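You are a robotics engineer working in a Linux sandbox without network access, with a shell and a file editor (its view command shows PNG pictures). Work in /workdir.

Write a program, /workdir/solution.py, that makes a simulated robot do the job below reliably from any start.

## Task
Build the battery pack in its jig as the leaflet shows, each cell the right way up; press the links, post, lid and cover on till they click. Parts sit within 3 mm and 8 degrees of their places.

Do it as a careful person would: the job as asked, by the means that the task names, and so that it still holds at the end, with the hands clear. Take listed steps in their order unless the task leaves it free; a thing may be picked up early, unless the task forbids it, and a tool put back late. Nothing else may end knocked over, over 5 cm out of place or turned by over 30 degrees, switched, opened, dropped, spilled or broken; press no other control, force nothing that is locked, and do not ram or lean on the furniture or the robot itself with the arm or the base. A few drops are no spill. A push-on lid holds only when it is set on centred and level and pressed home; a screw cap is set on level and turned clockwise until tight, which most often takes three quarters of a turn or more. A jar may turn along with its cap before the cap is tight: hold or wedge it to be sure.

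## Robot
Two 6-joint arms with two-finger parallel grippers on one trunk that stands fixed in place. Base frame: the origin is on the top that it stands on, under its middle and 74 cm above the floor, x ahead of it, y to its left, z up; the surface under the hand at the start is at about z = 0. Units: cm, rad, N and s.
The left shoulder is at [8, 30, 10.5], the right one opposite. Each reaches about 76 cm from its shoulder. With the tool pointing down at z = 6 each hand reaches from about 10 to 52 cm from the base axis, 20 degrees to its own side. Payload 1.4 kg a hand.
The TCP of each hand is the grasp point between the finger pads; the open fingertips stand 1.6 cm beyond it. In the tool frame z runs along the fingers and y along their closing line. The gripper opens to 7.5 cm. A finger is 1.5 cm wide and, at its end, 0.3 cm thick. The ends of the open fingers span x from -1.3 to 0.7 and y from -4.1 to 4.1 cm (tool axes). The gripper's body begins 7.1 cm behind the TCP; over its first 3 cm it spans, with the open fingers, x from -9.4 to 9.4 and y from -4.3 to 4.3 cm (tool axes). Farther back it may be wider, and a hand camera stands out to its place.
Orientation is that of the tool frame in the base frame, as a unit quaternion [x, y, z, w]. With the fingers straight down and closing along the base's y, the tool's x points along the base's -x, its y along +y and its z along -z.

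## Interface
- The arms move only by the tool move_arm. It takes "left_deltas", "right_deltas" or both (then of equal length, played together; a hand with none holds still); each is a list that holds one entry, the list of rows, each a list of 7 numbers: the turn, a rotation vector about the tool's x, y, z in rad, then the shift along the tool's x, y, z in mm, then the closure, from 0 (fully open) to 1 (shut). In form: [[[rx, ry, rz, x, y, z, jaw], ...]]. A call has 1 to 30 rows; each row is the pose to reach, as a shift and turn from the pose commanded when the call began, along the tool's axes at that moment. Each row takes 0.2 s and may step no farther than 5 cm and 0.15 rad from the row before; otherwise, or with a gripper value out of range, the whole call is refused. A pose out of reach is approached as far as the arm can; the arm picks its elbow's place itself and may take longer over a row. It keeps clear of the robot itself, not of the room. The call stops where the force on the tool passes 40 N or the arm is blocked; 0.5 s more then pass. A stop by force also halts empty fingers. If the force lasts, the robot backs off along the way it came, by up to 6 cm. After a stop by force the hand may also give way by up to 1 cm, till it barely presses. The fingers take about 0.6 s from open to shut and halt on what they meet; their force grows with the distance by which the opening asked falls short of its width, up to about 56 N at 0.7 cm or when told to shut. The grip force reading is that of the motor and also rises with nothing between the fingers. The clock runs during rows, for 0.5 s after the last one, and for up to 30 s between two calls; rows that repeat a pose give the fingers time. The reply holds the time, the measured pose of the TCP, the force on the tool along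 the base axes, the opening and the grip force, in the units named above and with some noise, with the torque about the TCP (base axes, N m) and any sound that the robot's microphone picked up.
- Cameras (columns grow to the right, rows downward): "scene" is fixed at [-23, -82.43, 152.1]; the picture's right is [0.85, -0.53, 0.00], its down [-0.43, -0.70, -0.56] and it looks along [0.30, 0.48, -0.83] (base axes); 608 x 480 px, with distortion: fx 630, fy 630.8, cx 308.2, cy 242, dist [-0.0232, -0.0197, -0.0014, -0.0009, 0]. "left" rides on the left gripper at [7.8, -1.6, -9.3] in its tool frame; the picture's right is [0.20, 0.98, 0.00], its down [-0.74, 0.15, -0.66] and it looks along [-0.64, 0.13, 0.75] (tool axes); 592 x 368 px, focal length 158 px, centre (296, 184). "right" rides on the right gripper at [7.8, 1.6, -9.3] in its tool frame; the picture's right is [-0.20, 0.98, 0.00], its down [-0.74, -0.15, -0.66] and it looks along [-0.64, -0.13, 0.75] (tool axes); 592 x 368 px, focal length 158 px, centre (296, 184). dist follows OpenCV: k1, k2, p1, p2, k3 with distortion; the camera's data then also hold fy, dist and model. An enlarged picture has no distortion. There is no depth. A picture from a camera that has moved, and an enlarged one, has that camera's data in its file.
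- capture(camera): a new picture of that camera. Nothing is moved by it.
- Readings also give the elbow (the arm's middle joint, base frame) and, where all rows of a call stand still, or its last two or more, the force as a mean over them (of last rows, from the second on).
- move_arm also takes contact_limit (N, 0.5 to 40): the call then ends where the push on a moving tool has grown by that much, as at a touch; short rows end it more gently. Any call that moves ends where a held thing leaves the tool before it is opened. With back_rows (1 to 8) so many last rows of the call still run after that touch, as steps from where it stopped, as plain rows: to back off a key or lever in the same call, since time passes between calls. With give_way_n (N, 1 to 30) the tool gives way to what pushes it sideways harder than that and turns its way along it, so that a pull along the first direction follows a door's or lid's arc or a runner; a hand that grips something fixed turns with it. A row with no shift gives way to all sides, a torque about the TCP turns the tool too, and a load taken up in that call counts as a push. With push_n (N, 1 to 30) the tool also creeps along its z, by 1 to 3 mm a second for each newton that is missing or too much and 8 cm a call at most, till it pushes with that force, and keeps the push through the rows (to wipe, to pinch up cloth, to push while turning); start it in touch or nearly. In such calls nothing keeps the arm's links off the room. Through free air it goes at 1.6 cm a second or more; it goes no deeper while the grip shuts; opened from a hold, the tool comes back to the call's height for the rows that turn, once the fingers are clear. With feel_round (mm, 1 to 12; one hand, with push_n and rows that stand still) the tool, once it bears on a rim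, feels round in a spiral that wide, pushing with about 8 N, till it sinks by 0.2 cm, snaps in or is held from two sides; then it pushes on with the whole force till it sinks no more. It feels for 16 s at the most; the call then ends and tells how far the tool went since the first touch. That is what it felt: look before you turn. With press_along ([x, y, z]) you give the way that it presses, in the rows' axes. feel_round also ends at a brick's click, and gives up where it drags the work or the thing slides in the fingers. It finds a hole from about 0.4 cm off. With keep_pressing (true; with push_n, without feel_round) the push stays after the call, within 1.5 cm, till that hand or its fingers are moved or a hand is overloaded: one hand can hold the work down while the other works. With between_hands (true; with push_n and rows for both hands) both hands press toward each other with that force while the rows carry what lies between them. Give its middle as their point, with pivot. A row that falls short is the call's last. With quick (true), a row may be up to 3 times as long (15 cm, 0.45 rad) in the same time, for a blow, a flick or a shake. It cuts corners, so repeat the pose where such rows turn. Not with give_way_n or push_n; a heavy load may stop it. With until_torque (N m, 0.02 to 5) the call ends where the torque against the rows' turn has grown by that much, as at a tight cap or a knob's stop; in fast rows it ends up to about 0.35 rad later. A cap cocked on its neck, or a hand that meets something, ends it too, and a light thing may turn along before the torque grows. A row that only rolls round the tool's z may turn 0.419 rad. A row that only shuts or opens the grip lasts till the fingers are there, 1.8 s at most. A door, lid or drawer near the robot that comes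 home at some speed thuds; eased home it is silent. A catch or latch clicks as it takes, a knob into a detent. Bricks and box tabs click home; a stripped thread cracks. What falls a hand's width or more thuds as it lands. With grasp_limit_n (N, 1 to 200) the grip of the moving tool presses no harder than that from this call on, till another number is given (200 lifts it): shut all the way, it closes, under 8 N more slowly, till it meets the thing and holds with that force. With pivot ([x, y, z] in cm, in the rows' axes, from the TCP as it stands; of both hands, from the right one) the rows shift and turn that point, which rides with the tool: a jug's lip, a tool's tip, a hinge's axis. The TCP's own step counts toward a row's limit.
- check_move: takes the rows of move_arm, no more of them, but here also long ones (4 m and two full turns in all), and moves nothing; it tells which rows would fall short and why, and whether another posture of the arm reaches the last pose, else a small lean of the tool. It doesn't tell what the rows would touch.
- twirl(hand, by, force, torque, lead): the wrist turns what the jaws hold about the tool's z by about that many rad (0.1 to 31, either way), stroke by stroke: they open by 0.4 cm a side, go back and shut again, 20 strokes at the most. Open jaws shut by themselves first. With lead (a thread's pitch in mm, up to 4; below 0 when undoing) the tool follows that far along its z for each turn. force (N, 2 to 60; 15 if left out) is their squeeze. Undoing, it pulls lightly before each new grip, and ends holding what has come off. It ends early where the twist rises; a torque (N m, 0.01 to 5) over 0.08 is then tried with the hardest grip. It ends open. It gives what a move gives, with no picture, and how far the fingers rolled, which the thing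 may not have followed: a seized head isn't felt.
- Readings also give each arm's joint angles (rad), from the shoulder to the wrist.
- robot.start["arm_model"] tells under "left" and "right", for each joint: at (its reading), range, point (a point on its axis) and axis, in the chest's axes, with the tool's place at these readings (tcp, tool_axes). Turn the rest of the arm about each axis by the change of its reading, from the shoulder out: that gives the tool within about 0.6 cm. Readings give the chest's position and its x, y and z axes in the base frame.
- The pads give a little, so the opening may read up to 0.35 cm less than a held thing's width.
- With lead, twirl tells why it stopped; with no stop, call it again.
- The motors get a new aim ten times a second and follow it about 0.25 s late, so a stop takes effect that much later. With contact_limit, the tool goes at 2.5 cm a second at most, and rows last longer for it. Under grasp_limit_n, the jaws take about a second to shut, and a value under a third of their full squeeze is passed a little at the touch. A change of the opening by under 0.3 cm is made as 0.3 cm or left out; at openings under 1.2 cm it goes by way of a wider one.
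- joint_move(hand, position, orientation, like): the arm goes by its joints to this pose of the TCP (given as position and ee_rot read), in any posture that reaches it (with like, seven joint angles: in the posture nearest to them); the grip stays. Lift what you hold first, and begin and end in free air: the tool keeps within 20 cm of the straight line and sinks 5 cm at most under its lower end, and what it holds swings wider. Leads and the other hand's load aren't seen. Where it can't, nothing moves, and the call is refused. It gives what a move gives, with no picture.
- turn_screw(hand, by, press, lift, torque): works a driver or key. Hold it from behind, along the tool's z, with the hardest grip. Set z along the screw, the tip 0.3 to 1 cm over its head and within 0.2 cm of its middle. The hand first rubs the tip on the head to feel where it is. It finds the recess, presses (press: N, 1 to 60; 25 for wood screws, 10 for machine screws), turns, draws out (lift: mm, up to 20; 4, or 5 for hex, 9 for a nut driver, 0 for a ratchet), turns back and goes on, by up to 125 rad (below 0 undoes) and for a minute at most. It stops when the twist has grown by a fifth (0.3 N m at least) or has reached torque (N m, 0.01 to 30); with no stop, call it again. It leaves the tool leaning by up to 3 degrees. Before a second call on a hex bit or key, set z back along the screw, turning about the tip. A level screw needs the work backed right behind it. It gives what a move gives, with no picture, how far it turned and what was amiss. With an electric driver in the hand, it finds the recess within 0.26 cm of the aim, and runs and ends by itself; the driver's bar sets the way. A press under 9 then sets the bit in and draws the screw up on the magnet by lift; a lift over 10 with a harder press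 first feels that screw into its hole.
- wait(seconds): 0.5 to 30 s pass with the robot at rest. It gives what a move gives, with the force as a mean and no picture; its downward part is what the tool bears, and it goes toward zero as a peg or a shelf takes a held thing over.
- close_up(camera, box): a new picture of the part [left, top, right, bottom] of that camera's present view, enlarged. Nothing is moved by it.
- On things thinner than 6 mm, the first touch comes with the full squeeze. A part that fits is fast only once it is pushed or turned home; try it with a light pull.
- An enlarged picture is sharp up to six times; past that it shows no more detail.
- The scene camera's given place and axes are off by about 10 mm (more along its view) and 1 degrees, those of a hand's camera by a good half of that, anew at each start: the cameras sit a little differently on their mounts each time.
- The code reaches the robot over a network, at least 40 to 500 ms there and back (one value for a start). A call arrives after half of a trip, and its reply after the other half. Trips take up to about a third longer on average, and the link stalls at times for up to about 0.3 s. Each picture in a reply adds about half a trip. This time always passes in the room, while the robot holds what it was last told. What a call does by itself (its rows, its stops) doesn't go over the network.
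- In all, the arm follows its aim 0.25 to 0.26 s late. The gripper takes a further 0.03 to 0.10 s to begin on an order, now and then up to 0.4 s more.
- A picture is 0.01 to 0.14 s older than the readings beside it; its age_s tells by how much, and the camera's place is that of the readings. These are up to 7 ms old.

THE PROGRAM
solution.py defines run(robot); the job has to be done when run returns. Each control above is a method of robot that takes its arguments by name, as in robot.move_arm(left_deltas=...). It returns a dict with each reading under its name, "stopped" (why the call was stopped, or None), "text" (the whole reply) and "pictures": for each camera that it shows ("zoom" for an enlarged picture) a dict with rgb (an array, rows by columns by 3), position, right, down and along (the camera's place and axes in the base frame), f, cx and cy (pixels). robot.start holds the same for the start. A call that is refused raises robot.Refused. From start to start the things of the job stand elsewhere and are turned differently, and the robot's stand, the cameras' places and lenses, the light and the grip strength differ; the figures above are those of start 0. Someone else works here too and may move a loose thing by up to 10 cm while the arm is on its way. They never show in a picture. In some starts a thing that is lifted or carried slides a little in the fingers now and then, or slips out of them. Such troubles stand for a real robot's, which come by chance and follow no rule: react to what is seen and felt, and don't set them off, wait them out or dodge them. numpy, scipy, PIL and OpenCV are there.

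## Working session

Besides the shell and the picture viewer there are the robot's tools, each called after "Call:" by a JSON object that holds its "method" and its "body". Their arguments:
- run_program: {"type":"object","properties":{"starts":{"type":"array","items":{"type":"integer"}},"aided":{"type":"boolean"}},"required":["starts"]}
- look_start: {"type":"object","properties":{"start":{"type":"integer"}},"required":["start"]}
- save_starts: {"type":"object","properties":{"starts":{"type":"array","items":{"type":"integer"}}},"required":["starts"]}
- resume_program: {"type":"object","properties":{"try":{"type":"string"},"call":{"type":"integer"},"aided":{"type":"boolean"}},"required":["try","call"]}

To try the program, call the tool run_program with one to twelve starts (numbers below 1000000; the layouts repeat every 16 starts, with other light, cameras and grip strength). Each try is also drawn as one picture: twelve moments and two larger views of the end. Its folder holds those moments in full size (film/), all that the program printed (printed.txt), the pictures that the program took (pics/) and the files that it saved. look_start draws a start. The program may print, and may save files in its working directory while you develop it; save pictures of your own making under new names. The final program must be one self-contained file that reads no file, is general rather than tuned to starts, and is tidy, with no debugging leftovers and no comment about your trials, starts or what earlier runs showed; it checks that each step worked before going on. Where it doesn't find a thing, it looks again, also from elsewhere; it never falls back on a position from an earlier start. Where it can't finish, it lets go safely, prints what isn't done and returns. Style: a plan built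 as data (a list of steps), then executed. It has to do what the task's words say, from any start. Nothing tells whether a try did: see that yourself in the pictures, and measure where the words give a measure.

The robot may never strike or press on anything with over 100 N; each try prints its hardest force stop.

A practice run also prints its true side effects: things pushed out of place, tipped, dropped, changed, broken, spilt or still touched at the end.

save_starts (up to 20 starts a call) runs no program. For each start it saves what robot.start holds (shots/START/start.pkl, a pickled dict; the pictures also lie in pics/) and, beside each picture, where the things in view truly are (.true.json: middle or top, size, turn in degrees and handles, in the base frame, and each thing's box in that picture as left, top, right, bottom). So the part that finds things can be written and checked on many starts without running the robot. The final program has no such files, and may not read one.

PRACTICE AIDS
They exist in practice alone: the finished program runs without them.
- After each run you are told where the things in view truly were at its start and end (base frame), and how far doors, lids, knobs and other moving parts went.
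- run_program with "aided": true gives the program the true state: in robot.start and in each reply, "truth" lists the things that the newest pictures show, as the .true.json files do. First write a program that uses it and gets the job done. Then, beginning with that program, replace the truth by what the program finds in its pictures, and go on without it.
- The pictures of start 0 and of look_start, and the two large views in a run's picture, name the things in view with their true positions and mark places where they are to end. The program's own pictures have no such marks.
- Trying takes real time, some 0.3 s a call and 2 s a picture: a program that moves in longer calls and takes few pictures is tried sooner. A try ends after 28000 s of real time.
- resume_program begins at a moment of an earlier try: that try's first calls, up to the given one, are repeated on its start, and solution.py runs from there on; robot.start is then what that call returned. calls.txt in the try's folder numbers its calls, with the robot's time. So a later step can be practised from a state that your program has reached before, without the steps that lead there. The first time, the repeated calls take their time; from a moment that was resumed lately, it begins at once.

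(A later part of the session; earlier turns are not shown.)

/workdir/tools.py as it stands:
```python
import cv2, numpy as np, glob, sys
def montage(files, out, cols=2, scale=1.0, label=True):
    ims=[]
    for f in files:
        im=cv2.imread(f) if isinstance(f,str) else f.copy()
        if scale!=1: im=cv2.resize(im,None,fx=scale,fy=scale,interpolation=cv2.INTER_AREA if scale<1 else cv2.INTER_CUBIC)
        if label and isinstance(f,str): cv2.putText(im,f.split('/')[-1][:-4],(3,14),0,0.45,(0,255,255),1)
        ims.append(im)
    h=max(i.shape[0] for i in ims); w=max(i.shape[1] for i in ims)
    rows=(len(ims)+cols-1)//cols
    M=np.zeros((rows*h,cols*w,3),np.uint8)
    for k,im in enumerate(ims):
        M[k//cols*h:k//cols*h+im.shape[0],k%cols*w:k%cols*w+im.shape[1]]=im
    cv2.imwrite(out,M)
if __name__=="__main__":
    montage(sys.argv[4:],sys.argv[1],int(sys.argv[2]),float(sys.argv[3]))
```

```bash
cd /workdir; head -c 7000 runs/003_start1/printed.txt | cut -c1-700; ls runs/003_start1 runs/003_start1/pics; cat runs/003_start1/pics/*zoom.json
```

```text
/workdir/runs/003_start1 ['stopped', 'text', 't', 'left_position', 'left_ee_rot', 'left_ft_force', 'left_torque', 'left_finger_gap', 'left_grip_force', 'left_joint angles', 'left_elbow', 'right_position', 'right_ee_rot', 'right_ft_force', 'right_torque', 'right_finger_gap', 'right_grip_force', 'right_joint angles', 'right_elbow', 'chest position', 'chest axes', 'truth', 'pictures', 'arm_model'] [{'name': 'pack base', 'centre': [38.0, 5.0, 2.7], 'size': [14.7, 5.6, 5.4], 'yaw': -95.0, 'tilt': 0, 'foot_top_z': [0.0, 5.4]}, {'name': 'green cell', 'centre': [26.4, 26.6, 2.5], 'size': [2.2, 2.2, 4.3], 'yaw': -81.0, 'tilt': 180, 'foot_top_z': [0.3, 4.6]}, {'name': 'green cell', 'centre': [14.3, 26
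hold real 0.66 t 0.9 None [39.8, 29.59, 11.98] [0.0, 1.0, -0.003, -0.005] [-0.7, -0.2, 0.4] 7.49 []
t: 0.9
left_position: [39.8, 29.59, 11.98]
left_ee_rot: [0.0, 1.0, -0.003, -0.005]
left_ft_force: [-0.7, -0.2, 0.4]
left_mean force: [0.02, -0.23, -0.02]
left_torque: [0.01, -0.03, 0.02]
left_finger_gap: 7.49
left_grip_force: 0.1
left_joint angles: [0.009, 0.442, 0.0, 1.306, 1.405, 1.566, 0.009]
left_elbow: [19.3, 29.9, 34.4]
right_position: [39.7, -29.65, 12.06]
right_ee_rot: [-0.008, 1.0, 0.003, -0.015]
right_ft_force: [0.2, 0.2, -0.6]
right_mean force: [0.35, 0.1, -0.19]
right_torque: [-0.04, 0.04, 0.02]
right_finger_gap: 7.49
right_grip_force: 0.1
right_joint angles: [0.007, 0.457, 0.0, 1.285, 1.431, 1.564, -0.009]
right_elbow: [19.72, -29.88, 34.2]
left joints allow a turn about the tool's z of: [2.094, -2.094]
chest position: [-0.0, 0.0, 10.51]
chest axes: [[1.0, 0.0, 0.0], [0.0, 1.0, 0.0], [0.0, 0.0, 1.0]]
['stopped', 'text', 't', 'left_position', 'left_ee_rot', 'left_ft_force', 'left_mean force', 'left_torque', 'left_finger_gap', 'left_grip_force', 'left_joint angles', 'left_elbow', 'right_position', 'right_ee_rot', 'right_ft_force', 'right_mean force', 'right_torque', 'right_finger_gap', 'right_grip_force', 'right_joint angles', 'right_elbow', "left joints allow a turn about the tool's z of", 'chest position', 'chest axes', 'truth', 'pictures']
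x+1mm real 0.55 t 1.9 None [39.8, 29.61, 11.98] [0.0, 1.0, -0.003, -0.005] [1.3, 0.5, -0.2] 7.49 []
x+1mm real 0.59 t 2.9 None [39.76, 29.58, 11.94] [0.0, 1.0, -0.003, -0.006] [1.7, 0.3, 0.0] 7.49 []
x+1mm real 0.57 t 3.8 None [39.6, 29.56, 11.8] [0.001, 1.0, -0.003, -0.01] [3.2, 0.7, 1.2] 7.49 []
x+1mm real 0.61 t 4.8 None [39.42, 29.56, 11.74] [0.0, 1.0, -0.003, -0.01] [3.0, -0.1, 0.6] 7.49 []
x+1mm real 0.57 t 5.8 None [39.26, 29.57, 11.74] [0.001, 1.0, -0.003, -0.01] [4.2, 0.6, 1.3] 7.49 []
x+1mm real 1.29 t 6.9 None [39.26, 29.58, 11.73] [0.0, 1.0, -0.003, -0.011] [1.7, 0.0, -0.4] 7.49 []
x+1mm real 0.54 t 7.8 None [39.24, 29.61, 11.79] [0.0, 1.0, -0.003, -0.01] [2.6, 0.5, 1.4] 7.49 []
x+1mm real 0.54 t 8.8 None [38.98, 29.58, 11.73] [0.0, 1.0, -0.003, -0.011] [2.8, -0.3, 0.8] 7.49 []
y-1mm real 0.56 t 9.8 None [38.98, 29.58, 11.72] [0.0, 1.0, -0.003, -0.011] [3.2, -0.5, 0.4] 7.49 []
y-1mm real 0.66 t 10.8 None [39.0, 29.51, 11.72] [0.001, 1.0, -0.003, -0.011] [2.2, 0.1, 1.1] 7.49 []
y-1mm real 0.58 t 11.8 None [39.0, 29.48, 11.72] [0.001, 1.0, -0.003, -0.011] [1.9, 1.0, 0.3] 7.49 []
y-1mm real 0.98 t 12.7 None [38.97, 29.29, 11.75] [0.001, 1.0, -0.003, -0.011] [4.1, 0.1, 0.8] 7.49 []
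y-1mm real 0.83 t 13.7 None [38.99, 29.23, 11.71] [0.001, 1.0, -0.003, -0.011] [1.2, -0.3, -0.2] 7.49 []
y-1mm real 0.72 t 14.7 None [38.98, 29.09, 11.72] [0.0, 1.0, -0.003, -0.011] [1.7, 0.4, 1.0] 7.49 []
y-1mm real 0.56 t 15.7 None [38.97, 28.95, 11.72] [0.0, 1.0, -0.003, -0.011] [2.1, -0.2, -0.6] 7.49 []
y-1mm real 0.52 t 16.6 None [38.97, 28.9, 11.72] [0.0, 1.0, -0.003, -0.011] [0.3, -0.5, -0.5] 7.49 []
z+1mm real 0.54 t 17.6 None [38.97, 28.85, 11.73] [0.0, 1.0, -0.003, -0.01] [2.0, 0.4, -0.3] 7.49 []
z+1mm real 0.84 t 18.6 None [39.02, 28.84, 11.71] [0.0, 1.0, -0.003, -0.009] [2.3, 0.7, 2.0] 7.49 []
z+1mm real 0.52 t 19.5 None [39.04, 28.84, 11.63] [0.0, 1.0, -0.003, -0.009] [1.8, 0.2, 0.8] 7.49 []
z+1mm real 0.53 t 20.5 None [39.06, 28.85, 11.56] [0.0, 1.0, -0.003, -0.009] [2.2, 0.5, 1.0] 7.49 []
z+1mm real 0.64 t 21.5 None [39.04, 28.84, 11.42] [0.0, 1.0, -0.003, -0.01] [1.2, -0.2, 0.7] 7.49 []
z+1mm real 0.55 t 22.5 None [39.1, 28.86, 11.38] [0.0, 1.0, -0.003, -0.008] [0.9, 0.1, 0.1] 7.49 []
z+1mm real 0.55 t 23.5 None [39.07, 28.85, 11.2] [0.0, 1.0, -0.003, -0.009] [2.7, -0.8, 1.3] 7.49 []
z+1mm real 1.18 t 24.5 None [39.08, 28.89, 11.15] [0.0, 1.0, -0.003, -0.009] [1.8, 0.7, -0.1] 7.49 []
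wait real 0.87 t 26.2 None [39.07, 28.89, 11.15] [0.0, 1.0, -0.003, -0.009] [1.1, 1.0, 0.3] 7.49 []
jm real 1.13 t 27.5 None [30.34, 14.82, 11.93] [0.003, 1.0, -0.004, -0.002] [2.7, -0.4, 0.3] 7.49 []
t: 27.5
left_position: [30.34, 14.82, 11.93]
left_ee_rot: [0.003, 1.0, -0.004, -0.002]
left_ft_force: [2.7, -0.4, 0.3]
left_torque: [-0.06, -0.03, -0.04]
left_finger_gap: 7.49
left_grip_force: 0.1
left_joint angles: [0.482, 0.202, 0.0, 1.627, 1.314, 1.562, 0.478]
left_elbow: [12.5, 26.61, 36.4]
right_position: [39.7, -29.67, 12.06]
right_ee_rot: [-0.008, 1.0, 0.003, -0.015]
right_ft_force: [1.2, -0.2, 0.6]
right_torque: [0.01, 0.01, 0.01]
right_finger_gap: 7.49
right_grip_force: 0.1
right_joint angles: [0.007, 0.457, 0
runs/003_start1:
calls.txt
film
film.png
pics
printed.txt
solution.py
test.pkl

runs/003_start1/pics:
000_left.json
000_left.png
000_right.json
000_right.png
000_scene.json
000_scene.png
035_left.json
035_left.png
036_zoom.json
036_zoom.png
037_zoom.json
037_zoom.png
{"position": [22.53, 13.2, 21.21], "right": [-0.1993, 0.9799, -0.0056], "down": [0.7424, 0.1547, 0.6518], "along": [0.6396, 0.1258, -0.7583], "f": 316.2, "cx": 296.0, "cy": 184.0, "age_s": 0.132}{"position": [22.52, 13.2, 21.21], "right": [-0.1993, 0.9799, -0.0056], "down": [0.7424, 0.1546, 0.6518], "along": [0.6396, 0.1259, -0.7584], "f": 210.8, "cx": 296.0, "cy": 245.3, "age_s": 0.123}
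```

View /workdir/runs/003_start1/film.png

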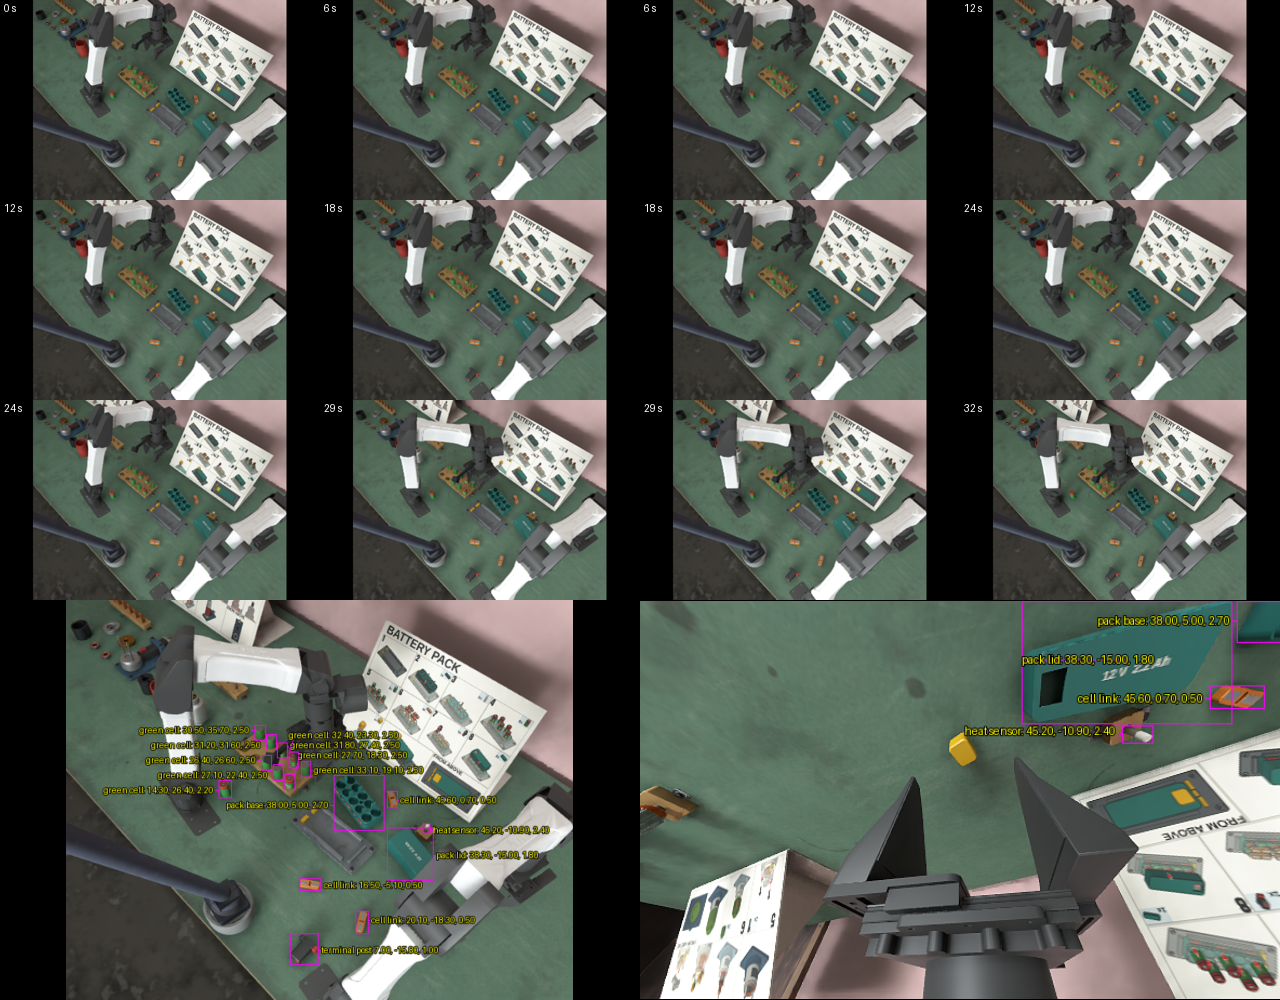

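```bash
cd /workdir; python3 - <<'EOF'
import pickle,numpy as np
np.set_printoptions(precision=3,suppress=True,linewidth=150)
from scipy.spatial.transform import Rotation as Rot
for i in (0,1,8):
  s=pickle.load(open(f'shots/{i}/start.pkl','rb'))
  for side in ('left','right'):
    m=s['arm_model'][side]
    P=np.array(m['point']);A=np.array(m['axis']);tcp=np.array(m['tcp']);R=np.array(m['tool_axes']).T
    # intersection of axes 5,6
    t=np.linalg.lstsq(np.c_[A[5],-A[6]],P[6]-P[5],rcond=None)[0]
    W=P[5]+t[0]*A[5]
    print(i,side,'W in tool',R.T@(W-tcp),'gap',P[6]+t[1]*A[6]-W,'axis6 in tool',R.T@A[6],'l1',np.linalg.norm(P[3]-P[1]),'l2',np.linalg.norm(P[4]-P[3]),'l3',np.linalg.norm(W-P[4]), (W-P[4])@A[5])
    a1=np.arctan2((P[3]-P[1])[2],np.hypot(*(P[3]-P[1])[:2]));a2=np.arctan2((P[4]-P[3])[2],np.hypot(*(P[4]-P[3])[:2]))
    rad=(P[4]-P[1])[:2];rad/=np.linalg.norm(rad)
    u=W-P[4];a3=np.arctan2(u[2],u[:2]@rad)
    q=m['at']
    print('   q',q,'a1+q1',a1+q[1],'a2-a1+q3',a2-a1+q[3],'a3-a2+q4',a3-a2+q[4])
    p=s['pictures'][side]; Rt=Rot.from_quat(s[side+'_ee_rot']).as_matrix()
    print('   cam in tool',Rt.T@(p['position']-s[side+'_position']),Rt.T@p['right'],Rt.T@p['down'],Rt.T@p['along'])
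EOF
```

```text
0 left W in tool [ -4.397   0.001 -16.628] gap [-0.    -0.002  0.   ] axis6 in tool [ 0. -0. -1.] l1 26.402198772071994 l2 25.223705120382295 l3 7.398235090038991 0.0022698300355828887
   q [0.00716, 0.43982, 0.0, 1.3282, 1.3919, 1.56312, 0.00977] a1+q1 1.570844624015749 a2-a1+q3 0.240005335282381 a3-a2+q4 -0.2399206962213174
   cam in tool [ 7.813 -1.604 -9.233] [ 0.203  0.979 -0.002] [-0.738  0.151 -0.658] [-0.644  0.135  0.753]
0 right W in tool [ -4.407   0.008 -16.624] gap [ 0.    -0.001 -0.   ] axis6 in tool [ 0. -0.  1.] l1 26.404130358714717 l2 25.224166983272216 l3 7.407079964069593 -0.0014982903670968505
   q [0.00698, 0.45728, 0.0, 1.28282, 1.43082, 1.56521, 0.00803] a1+q1 1.5706862479752748 a2-a1+q3 0.2404371391020479 a3-a2+q4 -0.24020304567830486
   cam in tool [ 7.765  1.561 -9.262] [-0.201  0.98  -0.001] [-0.739 -0.152 -0.657] [-0.644 -0.131  0.754]
1 left W in tool [ -4.399  -0.005 -16.63 ] gap [ 0.     0.003 -0.   ] axis6 in tool [-0. -0. -1.] l1 26.40071400549614 l2 25.22167718451729 l3 7.398164167588754 -0.0027321265903309535
   q [0.0082, 0.44227, 0.0, 1.30533, 1.40464, 1.56626, 0.00873] a1+q1 1.5707519016355211 a2-a1+q3 0.24032821854896147 a3-a2+q4 -0.24070605605919848
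   cam in tool [ 7.733 -1.706 -9.253] [ 0.204  0.979 -0.002] [-0.738  0.153 -0.657] [-0.643  0.135  0.754]
1 right W in tool [ -4.401   0.001 -16.633] gap [ 0.    -0.007 -0.   ] axis6 in tool [-0. -0.  1.] l1 26.404130358714717 l2 25.221429380588248 l3 7.403038427056019 -0.003846467914651277
   q [0.00716, 0.45745, 0.0, 1.28421, 1.43047, 1.56347, -0.00855] a1+q1 1.570856247975275 a2-a1+q3 0.24024498815546758 a3-a2+q4 -0.23975304002887943
   cam in tool [ 7.669  1.547 -9.295] [-0.203  0.979 -0.001] [-0.738 -0.154 -0.656] [-0.643 -0.132  0.754]
8 left W in tool [ -4.396  -0.004 -16.633] gap [ 0.     0.007 -0.   ] axis6 in tool [-0.  0. -1.] l1 26.402198772071994 l2 25.22420464553838 l3 7.399189650984774 0.000479394704629673
   q [0.00733, 0.44, 0.0, 1.32785, 1.38928, 1.56608, 0.0089] a1+q1 1.5710246240157488 a2-a1+q3 0.24005129846356277 a3-a2+q4 -0.2402773848509019
   cam in tool [ 7.783 -1.691 -9.257] [0.202 0.979 0.   ] [-0.739  0.152 -0.657] [-0.643  0.132  0.754]
8 right W in tool [ -4.396   0.005 -16.626] gap [-0. -0.  0.] axis6 in tool [ 0. -0.  1.] l1 26.405948193541544 l2 25.225346380178806 l3 7.403374071999497 0.007509521208788845
   q [-1.08472, 0.37734, 0.0, 1.4001, 1.35577, 1.57987, -1.08053] a1+q1 1.5709775890824038 a2-a1+q3 0.23976840830464208 a3-a2+q4 -0.24094647858317786
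   cam in tool [ 7.644  1.557 -9.329] [-0.204  0.979  0.002] [-0.739 -0.153 -0.656] [-0.643 -0.135  0.754]
```

Call:
{"method": "save_starts", "body": {"starts": [16,17,18,19,20,21,22,23,24,25,26,27,28,29,30,31]}}

```text
shots/16: start.pkl, pics/000_scene.true.json, pics/000_right.true.json, pics/000_left.true.json
shots/17: start.pkl, pics/000_scene.true.json, pics/000_right.true.json, pics/000_left.true.json
shots/18: start.pkl, pics/000_scene.true.json, pics/000_right.true.json, pics/000_left.true.json
shots/19: start.pkl, pics/000_scene.true.json, pics/000_right.true.json, pics/000_left.true.json
shots/20: start.pkl, pics/000_scene.true.json, pics/000_right.true.json, pics/000_left.true.json
shots/21: start.pkl, pics/000_scene.true.json, pics/000_right.true.json, pics/000_left.true.json
shots/22: start.pkl, pics/000_scene.true.json, pics/000_right.true.json, pics/000_left.true.json
shots/23: start.pkl, pics/000_scene.true.json, pics/000_right.true.json, pics/000_left.true.json
shots/24: start.pkl, pics/000_scene.true.json, pics/000_right.true.json, pics/000_left.true.json
shots/25: start.pkl, pics/000_scene.true.json, pics/000_right.true.json, pics/000_left.true.json
shots/26: start.pkl, pics/000_scene.true.json, pics/000_right.true.json, pics/000_left.true.json
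shots/27: start.pkl, pics/000_scene.true.json, pics/000_right.true.json, pics/000_left.true.json
shots/28: start.pkl, pics/000_scene.true.json, pics/000_right.true.json, pics/000_left.true.json
shots/29: start.pkl, pics/000_scene.true.json, pics/000_right.true.json, pics/000_left.true.json
shots/30: start.pkl, pics/000_scene.true.json, pics/000_right.true.json, pics/000_left.true.json
shots/31: start.pkl, pics/000_scene.true.json, pics/000_right.true.json, pics/000_left.true.json
```

```bash
cd /workdir; python3 - <<'EOF'
import pickle,numpy as np,json,cv2
for i in (0,16,1,17,8,24):
    s=pickle.load(open(f'shots/{i}/start.pkl','rb'))
    t=json.load(open(f'shots/{i}/pics/000_scene.true.json'))['things']
    print(i,s['pictures']['scene']['position'],s['pictures']['scene']['f'],[ (x['centre'],x['yaw']) for x in t[:3]])
ims=[cv2.resize(pickle.load(open(f'shots/{i}/start.pkl','rb'))['pictures']['scene']['rgb'][:,:,::-1],None,fx=0.62,fy=0.62,interpolation=cv2.INTER_AREA) for i in range(16,32)]
import tools; tools.montage(ims,'tmp/a.png',4)
EOF
```

```text
0 [-23.   -82.43 152.1 ] 630.0 [([14.8, 12.1, 2.7], 91.0), ([14.8, 28.5, 2.2], -84.0), ([26.4, 26.6, 2.5], -81.0)]
16 [ -7.29 -57.56  78.79] 593.8 [([14.8, 12.1, 2.7], 91.0), ([14.8, 28.5, 2.2], -84.0), ([26.4, 26.6, 2.5], -81.0)]
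1 [ -5.22 -36.38  91.95] 541.4 [([38.0, 5.0, 2.7], -95.0), ([26.4, 26.6, 2.5], -81.0), ([14.3, 26.4, 2.2], 175.0)]
17 [ -34.87 -144.38  159.57] 630.0 [([38.0, 5.0, 2.7], -95.0), ([26.4, 26.6, 2.5], -81.0), ([14.3, 26.4, 2.2], 175.0)]
8 [-36.73  72.8   82.71] 630.0 [([45.5, -27.3, 2.7], -54.0), ([17.1, -13.8, 2.2], 19.0), ([31.4, -8.4, 2.5], -81.0)]
24 [-29.46  70.97  92.19] 630.0 [([45.5, -27.3, 2.7], -54.0), ([17.1, -13.8, 2.2], 19.0), ([31.4, -8.4, 2.5], -81.0)]
```

View /workdir/tmp/a.png

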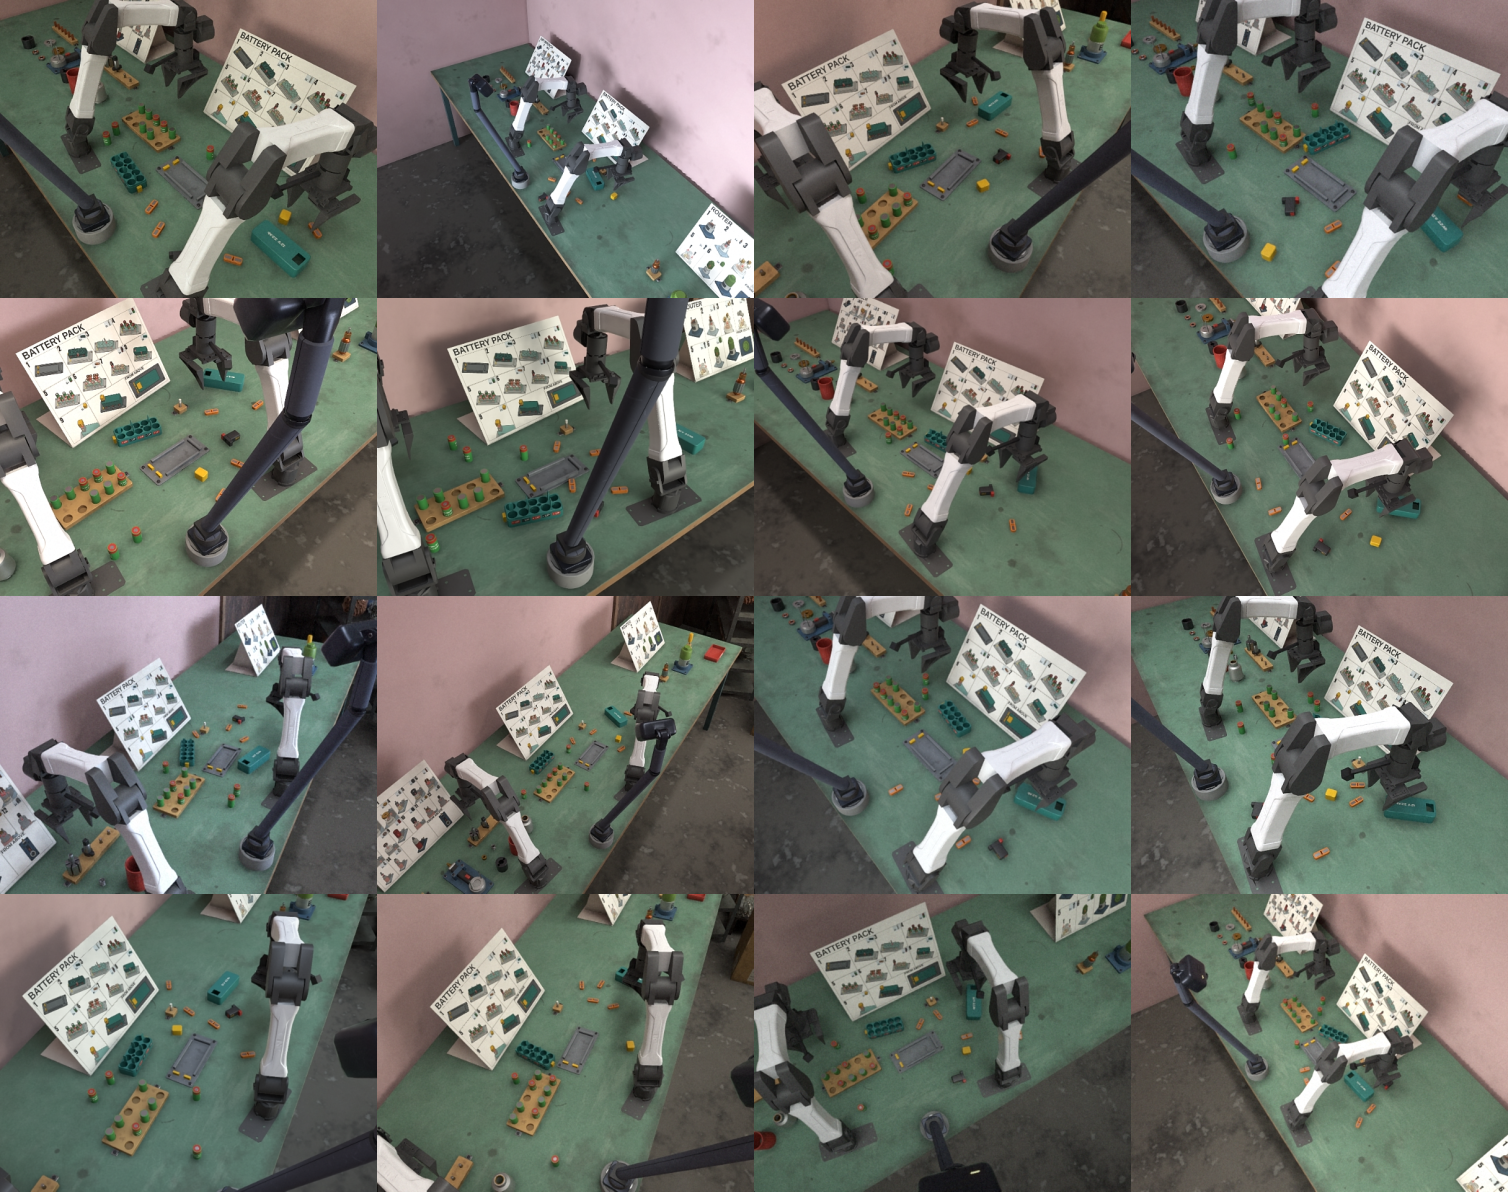

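```bash
mkdir -p /workdir/exp; cd /workdir; cat > exp/lib0.py <<'EOF'
import numpy as np, pickle, math
from scipy.spatial.transform import Rotation as Rot
def T_of(R,p):
    T=np.eye(4);T[:3,:3]=R;T[:3,3]=p;return T
def Rz(a): return Rot.from_rotvec([0,0,a]).as_matrix()
def Ry(a): return Rot.from_rotvec([0,a,0]).as_matrix()
def Rx(a): return Rot.from_rotvec([a,0,0]).as_matrix()
DOWN=np.diag([-1.,1,-1])
def tool(p,yaw,tilt=0,side=0):
    # yaw: heading that the camera looks toward; tilt>0: fingers point ahead (camera low)
    return T_of(Rz(yaw)@Ry(-tilt)@Rx(side)@DOWN,p)
BASE={'left':np.array([6.,30,10.5]),'right':np.array([6.,-30,10.5])}
def ik(side,T):
    R=T[:3,:3];W=T[:3,3]+R@[-4.4,0,-16.63]-BASE[side]
    psi=math.atan2(W[1],W[0]);Rl=Rz(-psi)@R;z=Rl[:,2]
    a3=math.atan2(z[2],z[0]); q5=math.asin(np.clip(z[1],-1,1))
    if a3>math.pi/2: a3-=2*math.pi
    r=math.hypot(W[0],W[1])-2-7.4*math.cos(a3);h=W[2]-7.4*math.sin(a3)
    d=math.hypot(r,h)
    if d>51.6 or d<3: return None
    a1=math.atan2(h,r)+math.acos((d*d+26.4**2-25.22**2)/(2*d*26.4))
    a2=math.atan2(h,r)-math.acos((d*d+25.22**2-26.4**2)/(2*d*25.22))
    ax5=np.array([-math.sin(a3),0,math.cos(a3)])
    q6=math.atan2(np.cross(ax5,-Rl[:,0])@-z,ax5@-Rl[:,0])
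    return np.array([psi,math.pi/2-a1,0.2402+a1-a2,a2-a3-0.2402,q5,q6])
LO=np.array([-2.58,-1.536,0.035,-1.536,-1.536,-2.059]);HI=np.array([2.58,2.059,3.054,1.536,1.536,2.059])
def ok(side,T,m=0.03):
    q=ik(side,T); return q is not None and (q>LO+m).all() and (q<HI-m).all() and q[2]>0.5
def pose(r,side): return T_of(Rot.from_quat(r[side+'_ee_rot']).as_matrix(),r[side+'_position'])
def backproj(p,uv,z=0):
    d=(uv[0]-p['cx'])/p['f']*np.array(p['right'])+(uv[1]-p['cy'])/p['f']*np.array(p['down'])+p['along']
    return np.array(p['position'])+d*(z-p['position'][2])/d[2]
EOF
python3 - <<'EOF'
import sys;sys.path.insert(0,'exp')
from lib0 import *
import json
np.set_printoptions(precision=2,suppress=True)
s=pickle.load(open('shots/10/start.pkl','rb'));p=s['pictures']['scene']
for n,uv in dict(jig=(329,276),base=(297,195),cover=(376,226),post=(542,307),lid=(510,210),sens=(413,193),l1=(421,254),l2=(412,315),l3=(502,343),l4=(348,371),lfl=(215,143),lfr=(445,145),bottle=(22,262),rack=(180,246)).items(): print(n,backproj(p,uv))
for t in json.load(open('shots/10/pics/000_scene.true.json'))['things']: print(t['name'],t['centre'],t['yaw'],t['tilt'])
print(ik('left',pose(s,'left')),s['left_joint angles'])
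s=pickle.load(open('shots/8/start.pkl','rb'));print(ik('right',pose(s,'right')),s['right_joint angles'])
print(ik('left',T_of(Rot.from_quat([0.003, 1.0, -0.004, -0.002]).as_matrix(),[30.34, 14.82, 11.93])),[0.482, 0.202, 0.0, 1.627, 1.314, 1.562, 0.478])
EOF
```

```text
jig [27.58  0.43  0.  ]
base [41.28  8.46  0.  ]
cover [37.93 -6.17  0.  ]
post [ 28.49 -35.54   0.  ]
lid [ 45.   -28.98   0.  ]
sens [ 45.25 -11.77   0.  ]
l1 [ 34.2  -14.51   0.  ]
l2 [ 23.35 -14.29   0.  ]
l3 [ 21.29 -29.42   0.  ]
l4 [12.4  -5.22  0.  ]
lfl [48.77 25.05  0.  ]
lfr [ 55.69 -16.36   0.  ]
bottle [20.87 52.6   0.  ]
rack [28.39 26.64  0.  ]
pack base [41.9, 9.4, 2.7] -91.0 0
green cell [25.1, 34.9, 2.5] -81.0 0
green cell [26.4, 26.6, 2.5] -81.0 180
green cell [25.8, 30.7, 2.5] -81.0 0
green cell [27.1, 22.4, 2.5] -81.0 180
green cell [27.7, 18.3, 2.5] -81.0 0
green cell [30.5, 35.7, 2.5] -81.0 180
green cell [42.6, 29.7, 2.2] 28.0 0
green cell [31.1, 31.6, 2.5] -81.0 180
green cell [38.7, 23.5, 2.2] -111.0 0
green cell [33.1, 19.1, 2.5] -81.0 180
heat sensor [45.2, -10.9, 2.4] -81.0 0
cell link [34.1, -13.5, 0.5] 123.0 0
cell link [23.4, -13.0, 0.5] -7.0 0
cell link [12.5, -4.1, 0.5] 0.0 0
cell link [21.0, -28.1, 0.5] -179.0 0
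[-0.01  0.44  1.31  1.4  -0.01  0.01] [0.007, 0.442, 0.0, 1.309, 1.403, 1.566, 0.009]
[-1.08  0.38  1.4   1.35 -0.01  1.08] [-1.084, 0.377, 0.0, 1.4, 1.356, 1.58, -1.08]
[-0.48  0.2   1.63  1.31 -0.01  0.48] [0.482, 0.202, 0.0, 1.627, 1.314, 1.562, 0.478]
```

```bash
cd /workdir; cat >> exp/lib0.py <<'EOF'
def fk(side,q):
    psi,q1,q3,q4,q5,q6=q
    a1=math.pi/2-q1;a2=0.2402+a1-q3;a3=a2-q4-0.2402
    W=np.array([2+26.4*math.cos(a1)+25.22*math.cos(a2)+7.4*math.cos(a3),0,26.4*math.sin(a1)+25.22*math.sin(a2)+7.4*math.sin(a3)])
    R=Rz(psi)@Ry(-a3-math.pi/2)@Rx(q5)@Rz(q6)@DOWN
    return T_of(R,BASE[side]+Rz(psi)@W-R@[-4.4,0,-16.63])
class Arm:
    def __init__(s,robot,side,log):
        s.r=robot;s.side=side;s.cmd=pose(robot.start,side);s.jaw=0;s.log=log;s.last=robot.start
    def play(s,Ts,jaw=None,**kw):
        if jaw is not None: s.jaw=jaw
        for i in range(0,len(Ts),30):
            rows=[]
            for T in Ts[i:i+30]:
                D=np.linalg.inv(s.cmd)@T
                rows.append([*Rot.from_matrix(D[:3,:3]).as_rotvec(),*(D[:3,3]*10),s.jaw])
            r=s.r.move_arm(**{s.side+'_deltas':[[[float(v) for v in row] for row in rows]]},**kw)
            s.last=r
            s.cmd=Ts[i:i+30][-1]
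            if r['stopped']: print('STOP',r['stopped']);break
        return r
    def go(s,T,hold=1,step=4.0,**kw):
        q0=ik(s.side,s.cmd);q1=ik(s.side,T)
        n=1
        while True:
            Ts=[s.cmd]+[fk(s.side,q0+(q1-q0)*k/n) for k in range(1,n)]+[T]
            if all(np.linalg.norm(a[:3,3]-b[:3,3])<step and Rot.from_matrix(a[:3,:3].T@b[:3,:3]).magnitude()<0.14 for a,b in zip(Ts,Ts[1:])): break
            n+=1
        return s.play(Ts[1:]+[T]*hold,**kw)
    def line(s,T,hold=1,step=2.0,**kw):
        d=np.linalg.norm(T[:3,3]-s.cmd[:3,3]);rv=Rot.from_matrix(s.cmd[:3,:3].T@T[:3,:3]).as_rotvec()
        n=max(1,int(np.ceil(max(d/step,np.linalg.norm(rv)/0.1))))
        Ts=[T_of(s.cmd[:3,:3]@Rot.from_rotvec(rv*k/n).as_matrix(),s.cmd[:3,3]+(T[:3,3]-s.cmd[:3,3])*k/n) for k in range(1,n+1)]
        return s.play(Ts+[T]*hold,**kw)
    def shot(s,tag,box=None,cam=None):
        cam=cam or s.side
        r=s.r.capture(camera=cam) if box is None else s.r.close_up(camera=cam,box=[int(b) for b in box])
        p=r['pictures'][cam if box is None else 'zoom']
        s.log.append(dict(tag=tag,side=s.side,cam=cam,pic=p,cmd=s.cmd.copy(),read={k:v for k,v in s.last.items() if k not in('pictures','text','arm_model')},truth=r.get('truth')))
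        return p
    def zoom_at(s,tag,P,zoom):
        T=pose(s.last,s.side);sg=-1 if s.side=='left' else 1
        c=T[:3,:3].T@(np.array(P)-T[:3,3])-[7.75,1.6*sg,-9.27]
        C=np.array([[-0.203*sg,0.979,0],[-0.738,-0.152*sg,-0.657],[-0.643,-0.133*sg,0.754]])@c
        u,v=296+158.1*C[0]/C[2],184+158.1*C[1]/C[2]
        w,h=296/zoom,184/zoom;u=np.clip(u,w,592-w);v=np.clip(v,h,368-h)
        return s.shot(tag,[u-w,v-h,u+w,v+h])
EOF
cat > exp/e1.py <<'EOF'
def run(robot):
    log=[];L=Arm(robot,'left',log);R=Arm(robot,'right',log)
    rng=np.random.default_rng(0)
    try:
        for A in (L,R):
            A.play([A.cmd])
            for j in (0,0.5,1):
                A.play([A.cmd]*2,jaw=j);A.shot('finger%.1f'%j,[148,92,444,276])
            A.shot('fingerfull');A.play([A.cmd]*2,jaw=0)
        home={A.side:A.cmd.copy() for A in (L,R)}
        # part views
        def views(A,name,P,zoom,yaws,back=3,z=8.5):
            for y in yaws:
                y=np.radians(y)
                T=tool([P[0]+back*np.cos(y),P[1]+back*np.sin(y),z],y)
                if not ok(A.side,T): print('skip',name,y);continue
                U=T.copy();U[2,3]=11
                A.go(U if ok(A.side,U) else T);A.line(T);A.shot(name+'_full');A.zoom_at(name,P,zoom)
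        views(R,'post',[29,-34.5,1],4,[-100,-40,20,80],back=0)
        views(R,'lid',[44,-28,1.8],2,[-90,-30,30,90],back=0,z=9)
        views(R,'link',[23.4,-13,0.5],5,[-40,20,80,130],back=1,z=6)
        views(R,'cover',[37.5,-5.3,1],5,[-40,20,80,130],back=0)
        views(R,'sens',[45.2,-10.9,2],4,[-60,0,90],back=-2)
        views(R,'jig',[28.2,1.5,0.5],1.7,[-50,9,54,99,144],back=1)
        views(R,'base',[41.9,9.4,2.5],2,[-30,45,135],back=-5,z=9)
        U=A.cmd.copy();R.go(home['right'])
        views(L,'jig',[28.2,1.5,0.5],1.7,[-150,-81,-36,9,54],back=1)
        views(L,'base',[41.9,9.4,2.5],2,[-130,-90,-45,0,60],back=-1,z=9)
        views(L,'rack',[29.1,27,2.5],1.7,[-81,-36,9,54,99],back=1,z=9)
        views(L,'cell',[38.7,23.5,2.5],4,[-81,9,70],back=0,z=8.5)
    finally:
        pickle.dump(log,open('log.pkl','wb'))
EOF
cat exp/lib0.py exp/e1.py > solution.py
python3 - <<'EOF'
import sys;sys.path.insert(0,'exp')
from lib0 import *
T=tool([30,10,8],-0.8,0.3,0.2);print(np.abs(fk('left',ik('left',T))-T).max())
EOF
```

```text
3.552713678800501e-15
```

Call:
{"method": "run_program", "body": {"starts": [10], "aided": true}}

```text
start 10: the program ran to its end; ended at 269 s after 187 calls; force stops 0; side effects: none; picture: runs/006_start10/film.png
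truly, at the start (base frame, cm): pack base middle [41.9, 9.4, 2.7], turned -91.0 degrees; green cell middle [25.1, 34.9, 2.5], turned -81.0 degrees; green cell middle [26.4, 26.6, 2.5], turned -81.0 degrees; green cell middle [25.8, 30.7, 2.5], turned -81.0 degrees; green cell middle [27.1, 22.4, 2.5], turned -81.0 degrees; green cell middle [27.7, 18.3, 2.5], turned -81.0 degrees; green cell middle [30.5, 35.7, 2.5], turned -81.0 degrees; green cell middle [42.6, 29.7, 2.2], turned 28.0 degrees; green cell middle [31.1, 31.6, 2.5], turned -81.0 degrees; green cell middle [38.7, 23.5, 2.2], turned -111.0 degrees; green cell middle [33.1, 19.1, 2.5], turned -81.0 degrees; heat sensor middle [45.2, -10.9, 2.4], turned -81.0 degrees; cell link middle [34.1, -13.5, 0.5], turned 123.0 degrees; cell link middle [23.4, -13.0, 0.5], turned -7.0 degrees; cell link middle [12.5, -4.1, 0.5], turned 0.0 degrees; cell link middle [21.0, -28.1, 0.5], turned -179.0 degrees
truly, at the end (base frame, cm): pack base middle [41.9, 9.4, 2.7], turned -91.0 degrees; green cell middle [25.1, 34.9, 2.5], turned -81.0 degrees; green cell middle [26.4, 26.6, 2.5], turned -81.0 degrees; green cell middle [25.8, 30.7, 2.5], turned -81.0 degrees; green cell middle [27.1, 22.4, 2.5], turned -81.0 degrees; green cell middle [27.7, 18.3, 2.5], turned -81.0 degrees; green cell middle [30.5, 35.7, 2.5], turned -81.0 degrees; green cell middle [42.6, 29.7, 2.2], turned 28.0 degrees; green cell middle [31.1, 31.6, 2.5], turned -81.0 degrees; green cell middle [38.7, 23.5, 2.2], turned -111.0 degrees; green cell middle [33.1, 19.1, 2.5], turned -81.0 degrees; heat sensor middle [45.2, -10.9, 2.4], turned -81.0 degrees; cell link middle [34.1, -13.5, 0.5], turned 123.0 degrees; cell link middle [23.4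, -13.0, 0.5], turned -7.0 degrees; cell link middle [12.5, -4.1, 0.5], turned 0.0 degrees; cell link middle [21.0, -28.1, 0.5], turned -179.0 degrees
skip base -0.5235987755982988
skip base 0.7853981633974483
skip base 2.356194490192345
```

```bash
cd /workdir; cat > exp/show.py <<'EOF'
import pickle,sys,cv2
sys.path.insert(0,'/workdir')
import tools
log=pickle.load(open(sys.argv[1],'rb'))
if len(sys.argv)==2:
    print([(i,l['tag']) for i,l in enumerate(log)])
else:
    ims=[]
    for i in sys.argv[4:]:
        l=log[int(i)];im=l['pic']['rgb'][:,:,::-1].copy()
        cv2.putText(im,i+' '+l['tag'],(3,14),0,0.5,(0,255,255),1);ims.append(im)
    tools.montage(ims,'/workdir/tmp/a.png',int(sys.argv[2]),float(sys.argv[3]))
EOF
python3 exp/show.py runs/006_start10/log.pkl; python3 exp/show.py runs/006_start10/log.pkl 3 1 0 1 2 3 4 6 9 11 13
```

```text
[(0, 'finger0.0'), (1, 'finger0.5'), (2, 'finger1.0'), (3, 'fingerfull'), (4, 'finger0.0'), (5, 'finger0.5'), (6, 'finger1.0'), (7, 'fingerfull'), (8, 'post_full'), (9, 'post'), (10, 'post_full'), (11, 'post'), (12, 'post_full'), (13, 'post'), (14, 'post_full'), (15, 'post'), (16, 'lid_full'), (17, 'lid'), (18, 'lid_full'), (19, 'lid'), (20, 'lid_full'), (21, 'lid'), (22, 'lid_full'), (23, 'lid'), (24, 'link_full'), (25, 'link'), (26, 'link_full'), (27, 'link'), (28, 'link_full'), (29, 'link'), (30, 'link_full'), (31, 'link'), (32, 'cover_full'), (33, 'cover'), (34, 'cover_full'), (35, 'cover'), (36, 'cover_full'), (37, 'cover'), (38, 'cover_full'), (39, 'cover'), (40, 'sens_full'), (41, 'sens'), (42, 'sens_full'), (43, 'sens'), (44, 'sens_full'), (45, 'sens'), (46, 'jig_full'), (47, 'jig'), (48, 'jig_full'), (49, 'jig'), (50, 'jig_full'), (51, 'jig'), (52, 'jig_full'), (53, 'jig'), (54, 'jig_full'), (55, 'jig'), (56, 'jig_full'),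 (57, 'jig'), (58, 'jig_full'), (59, 'jig'), (60, 'jig_full'), (61, 'jig'), (62, 'jig_full'), (63, 'jig'), (64, 'jig_full'), (65, 'jig'), (66, 'base_full'), (67, 'base'), (68, 'base_full'), (69, 'base'), (70, 'base_full'), (71, 'base'), (72, 'base_full'), (73, 'base'), (74, 'base_full'), (75, 'base'), (76, 'rack_full'), (77, 'rack'), (78, 'rack_full'), (79, 'rack'), (80, 'rack_full'), (81, 'rack'), (82, 'rack_full'), (83, 'rack'), (84, 'rack_full'), (85, 'rack'), (86, 'cell_full'), (87, 'cell'), (88, 'cell_full'), (89, 'cell'), (90, 'cell_full'), (91, 'cell')]
```

View /workdir/tmp/a.png

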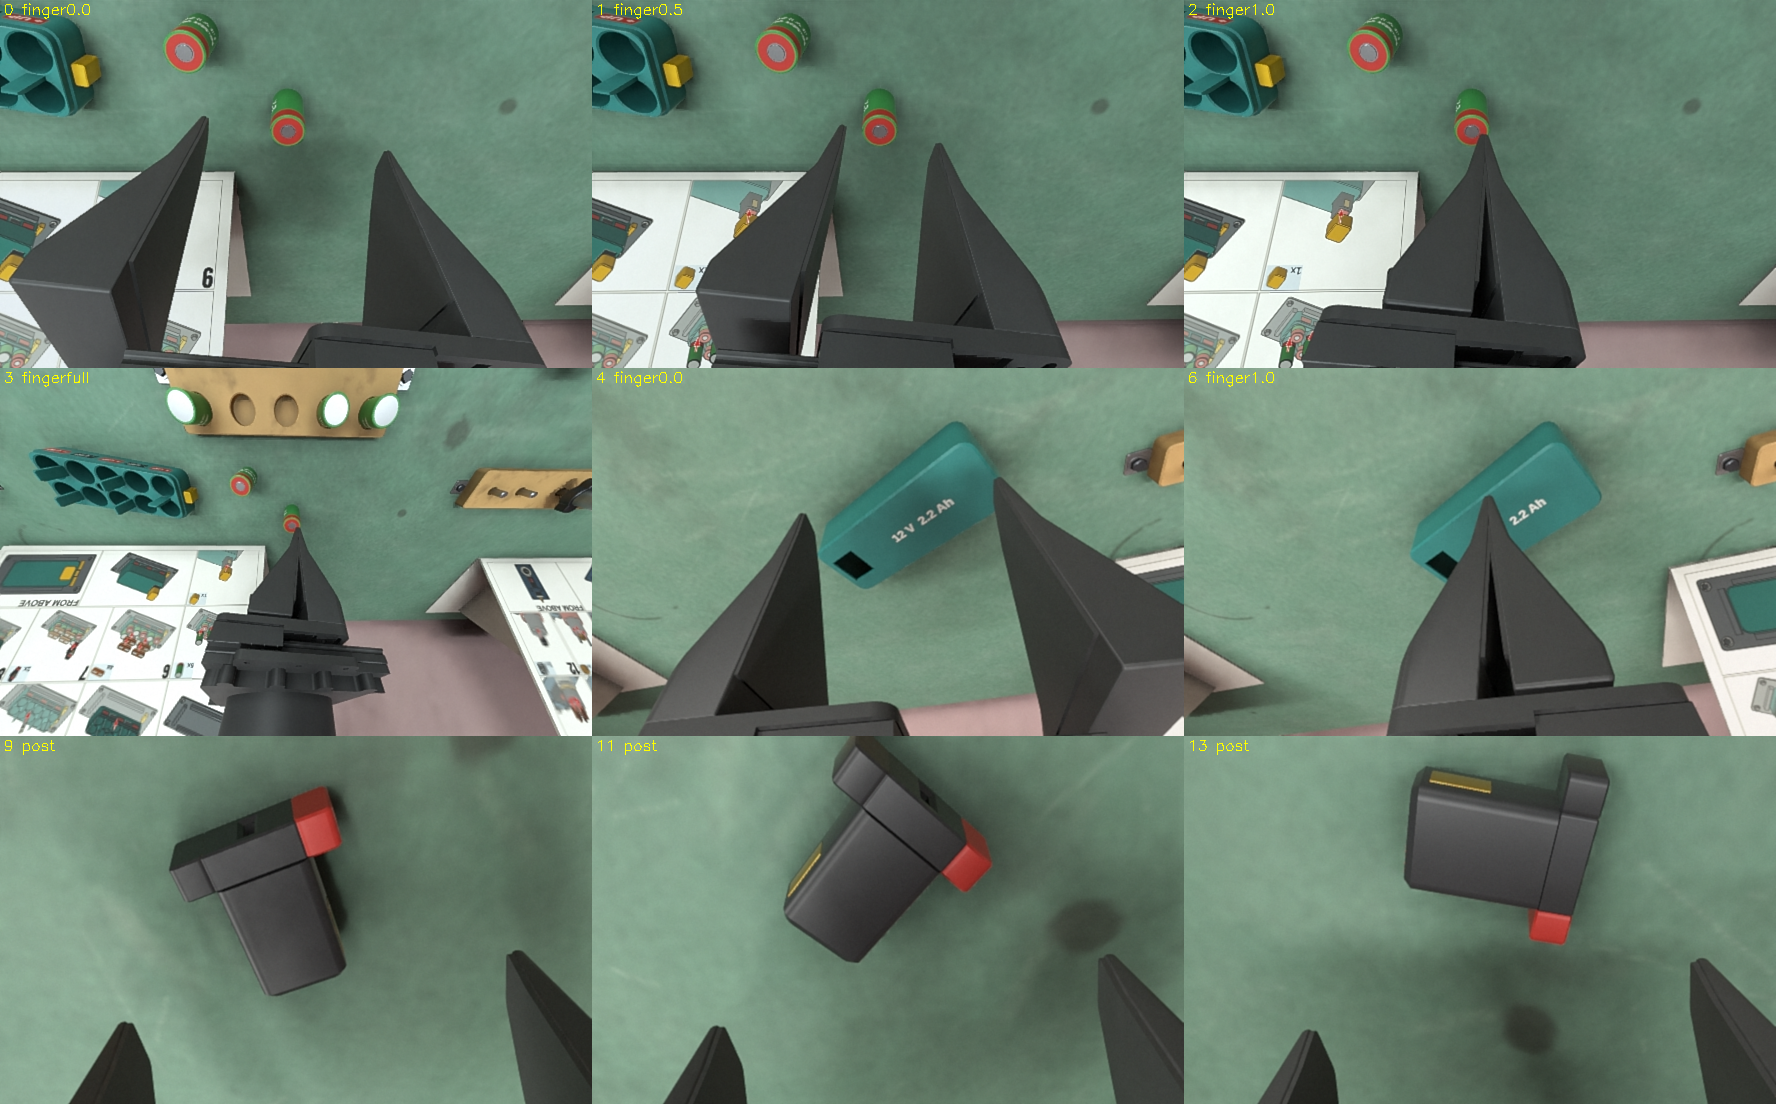

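```bash
cd /workdir; python3 exp/show.py runs/006_start10/log.pkl 3 1 17 19 27 29 35 37 43 49 51 67 71 75
```

```text
(no output)
```

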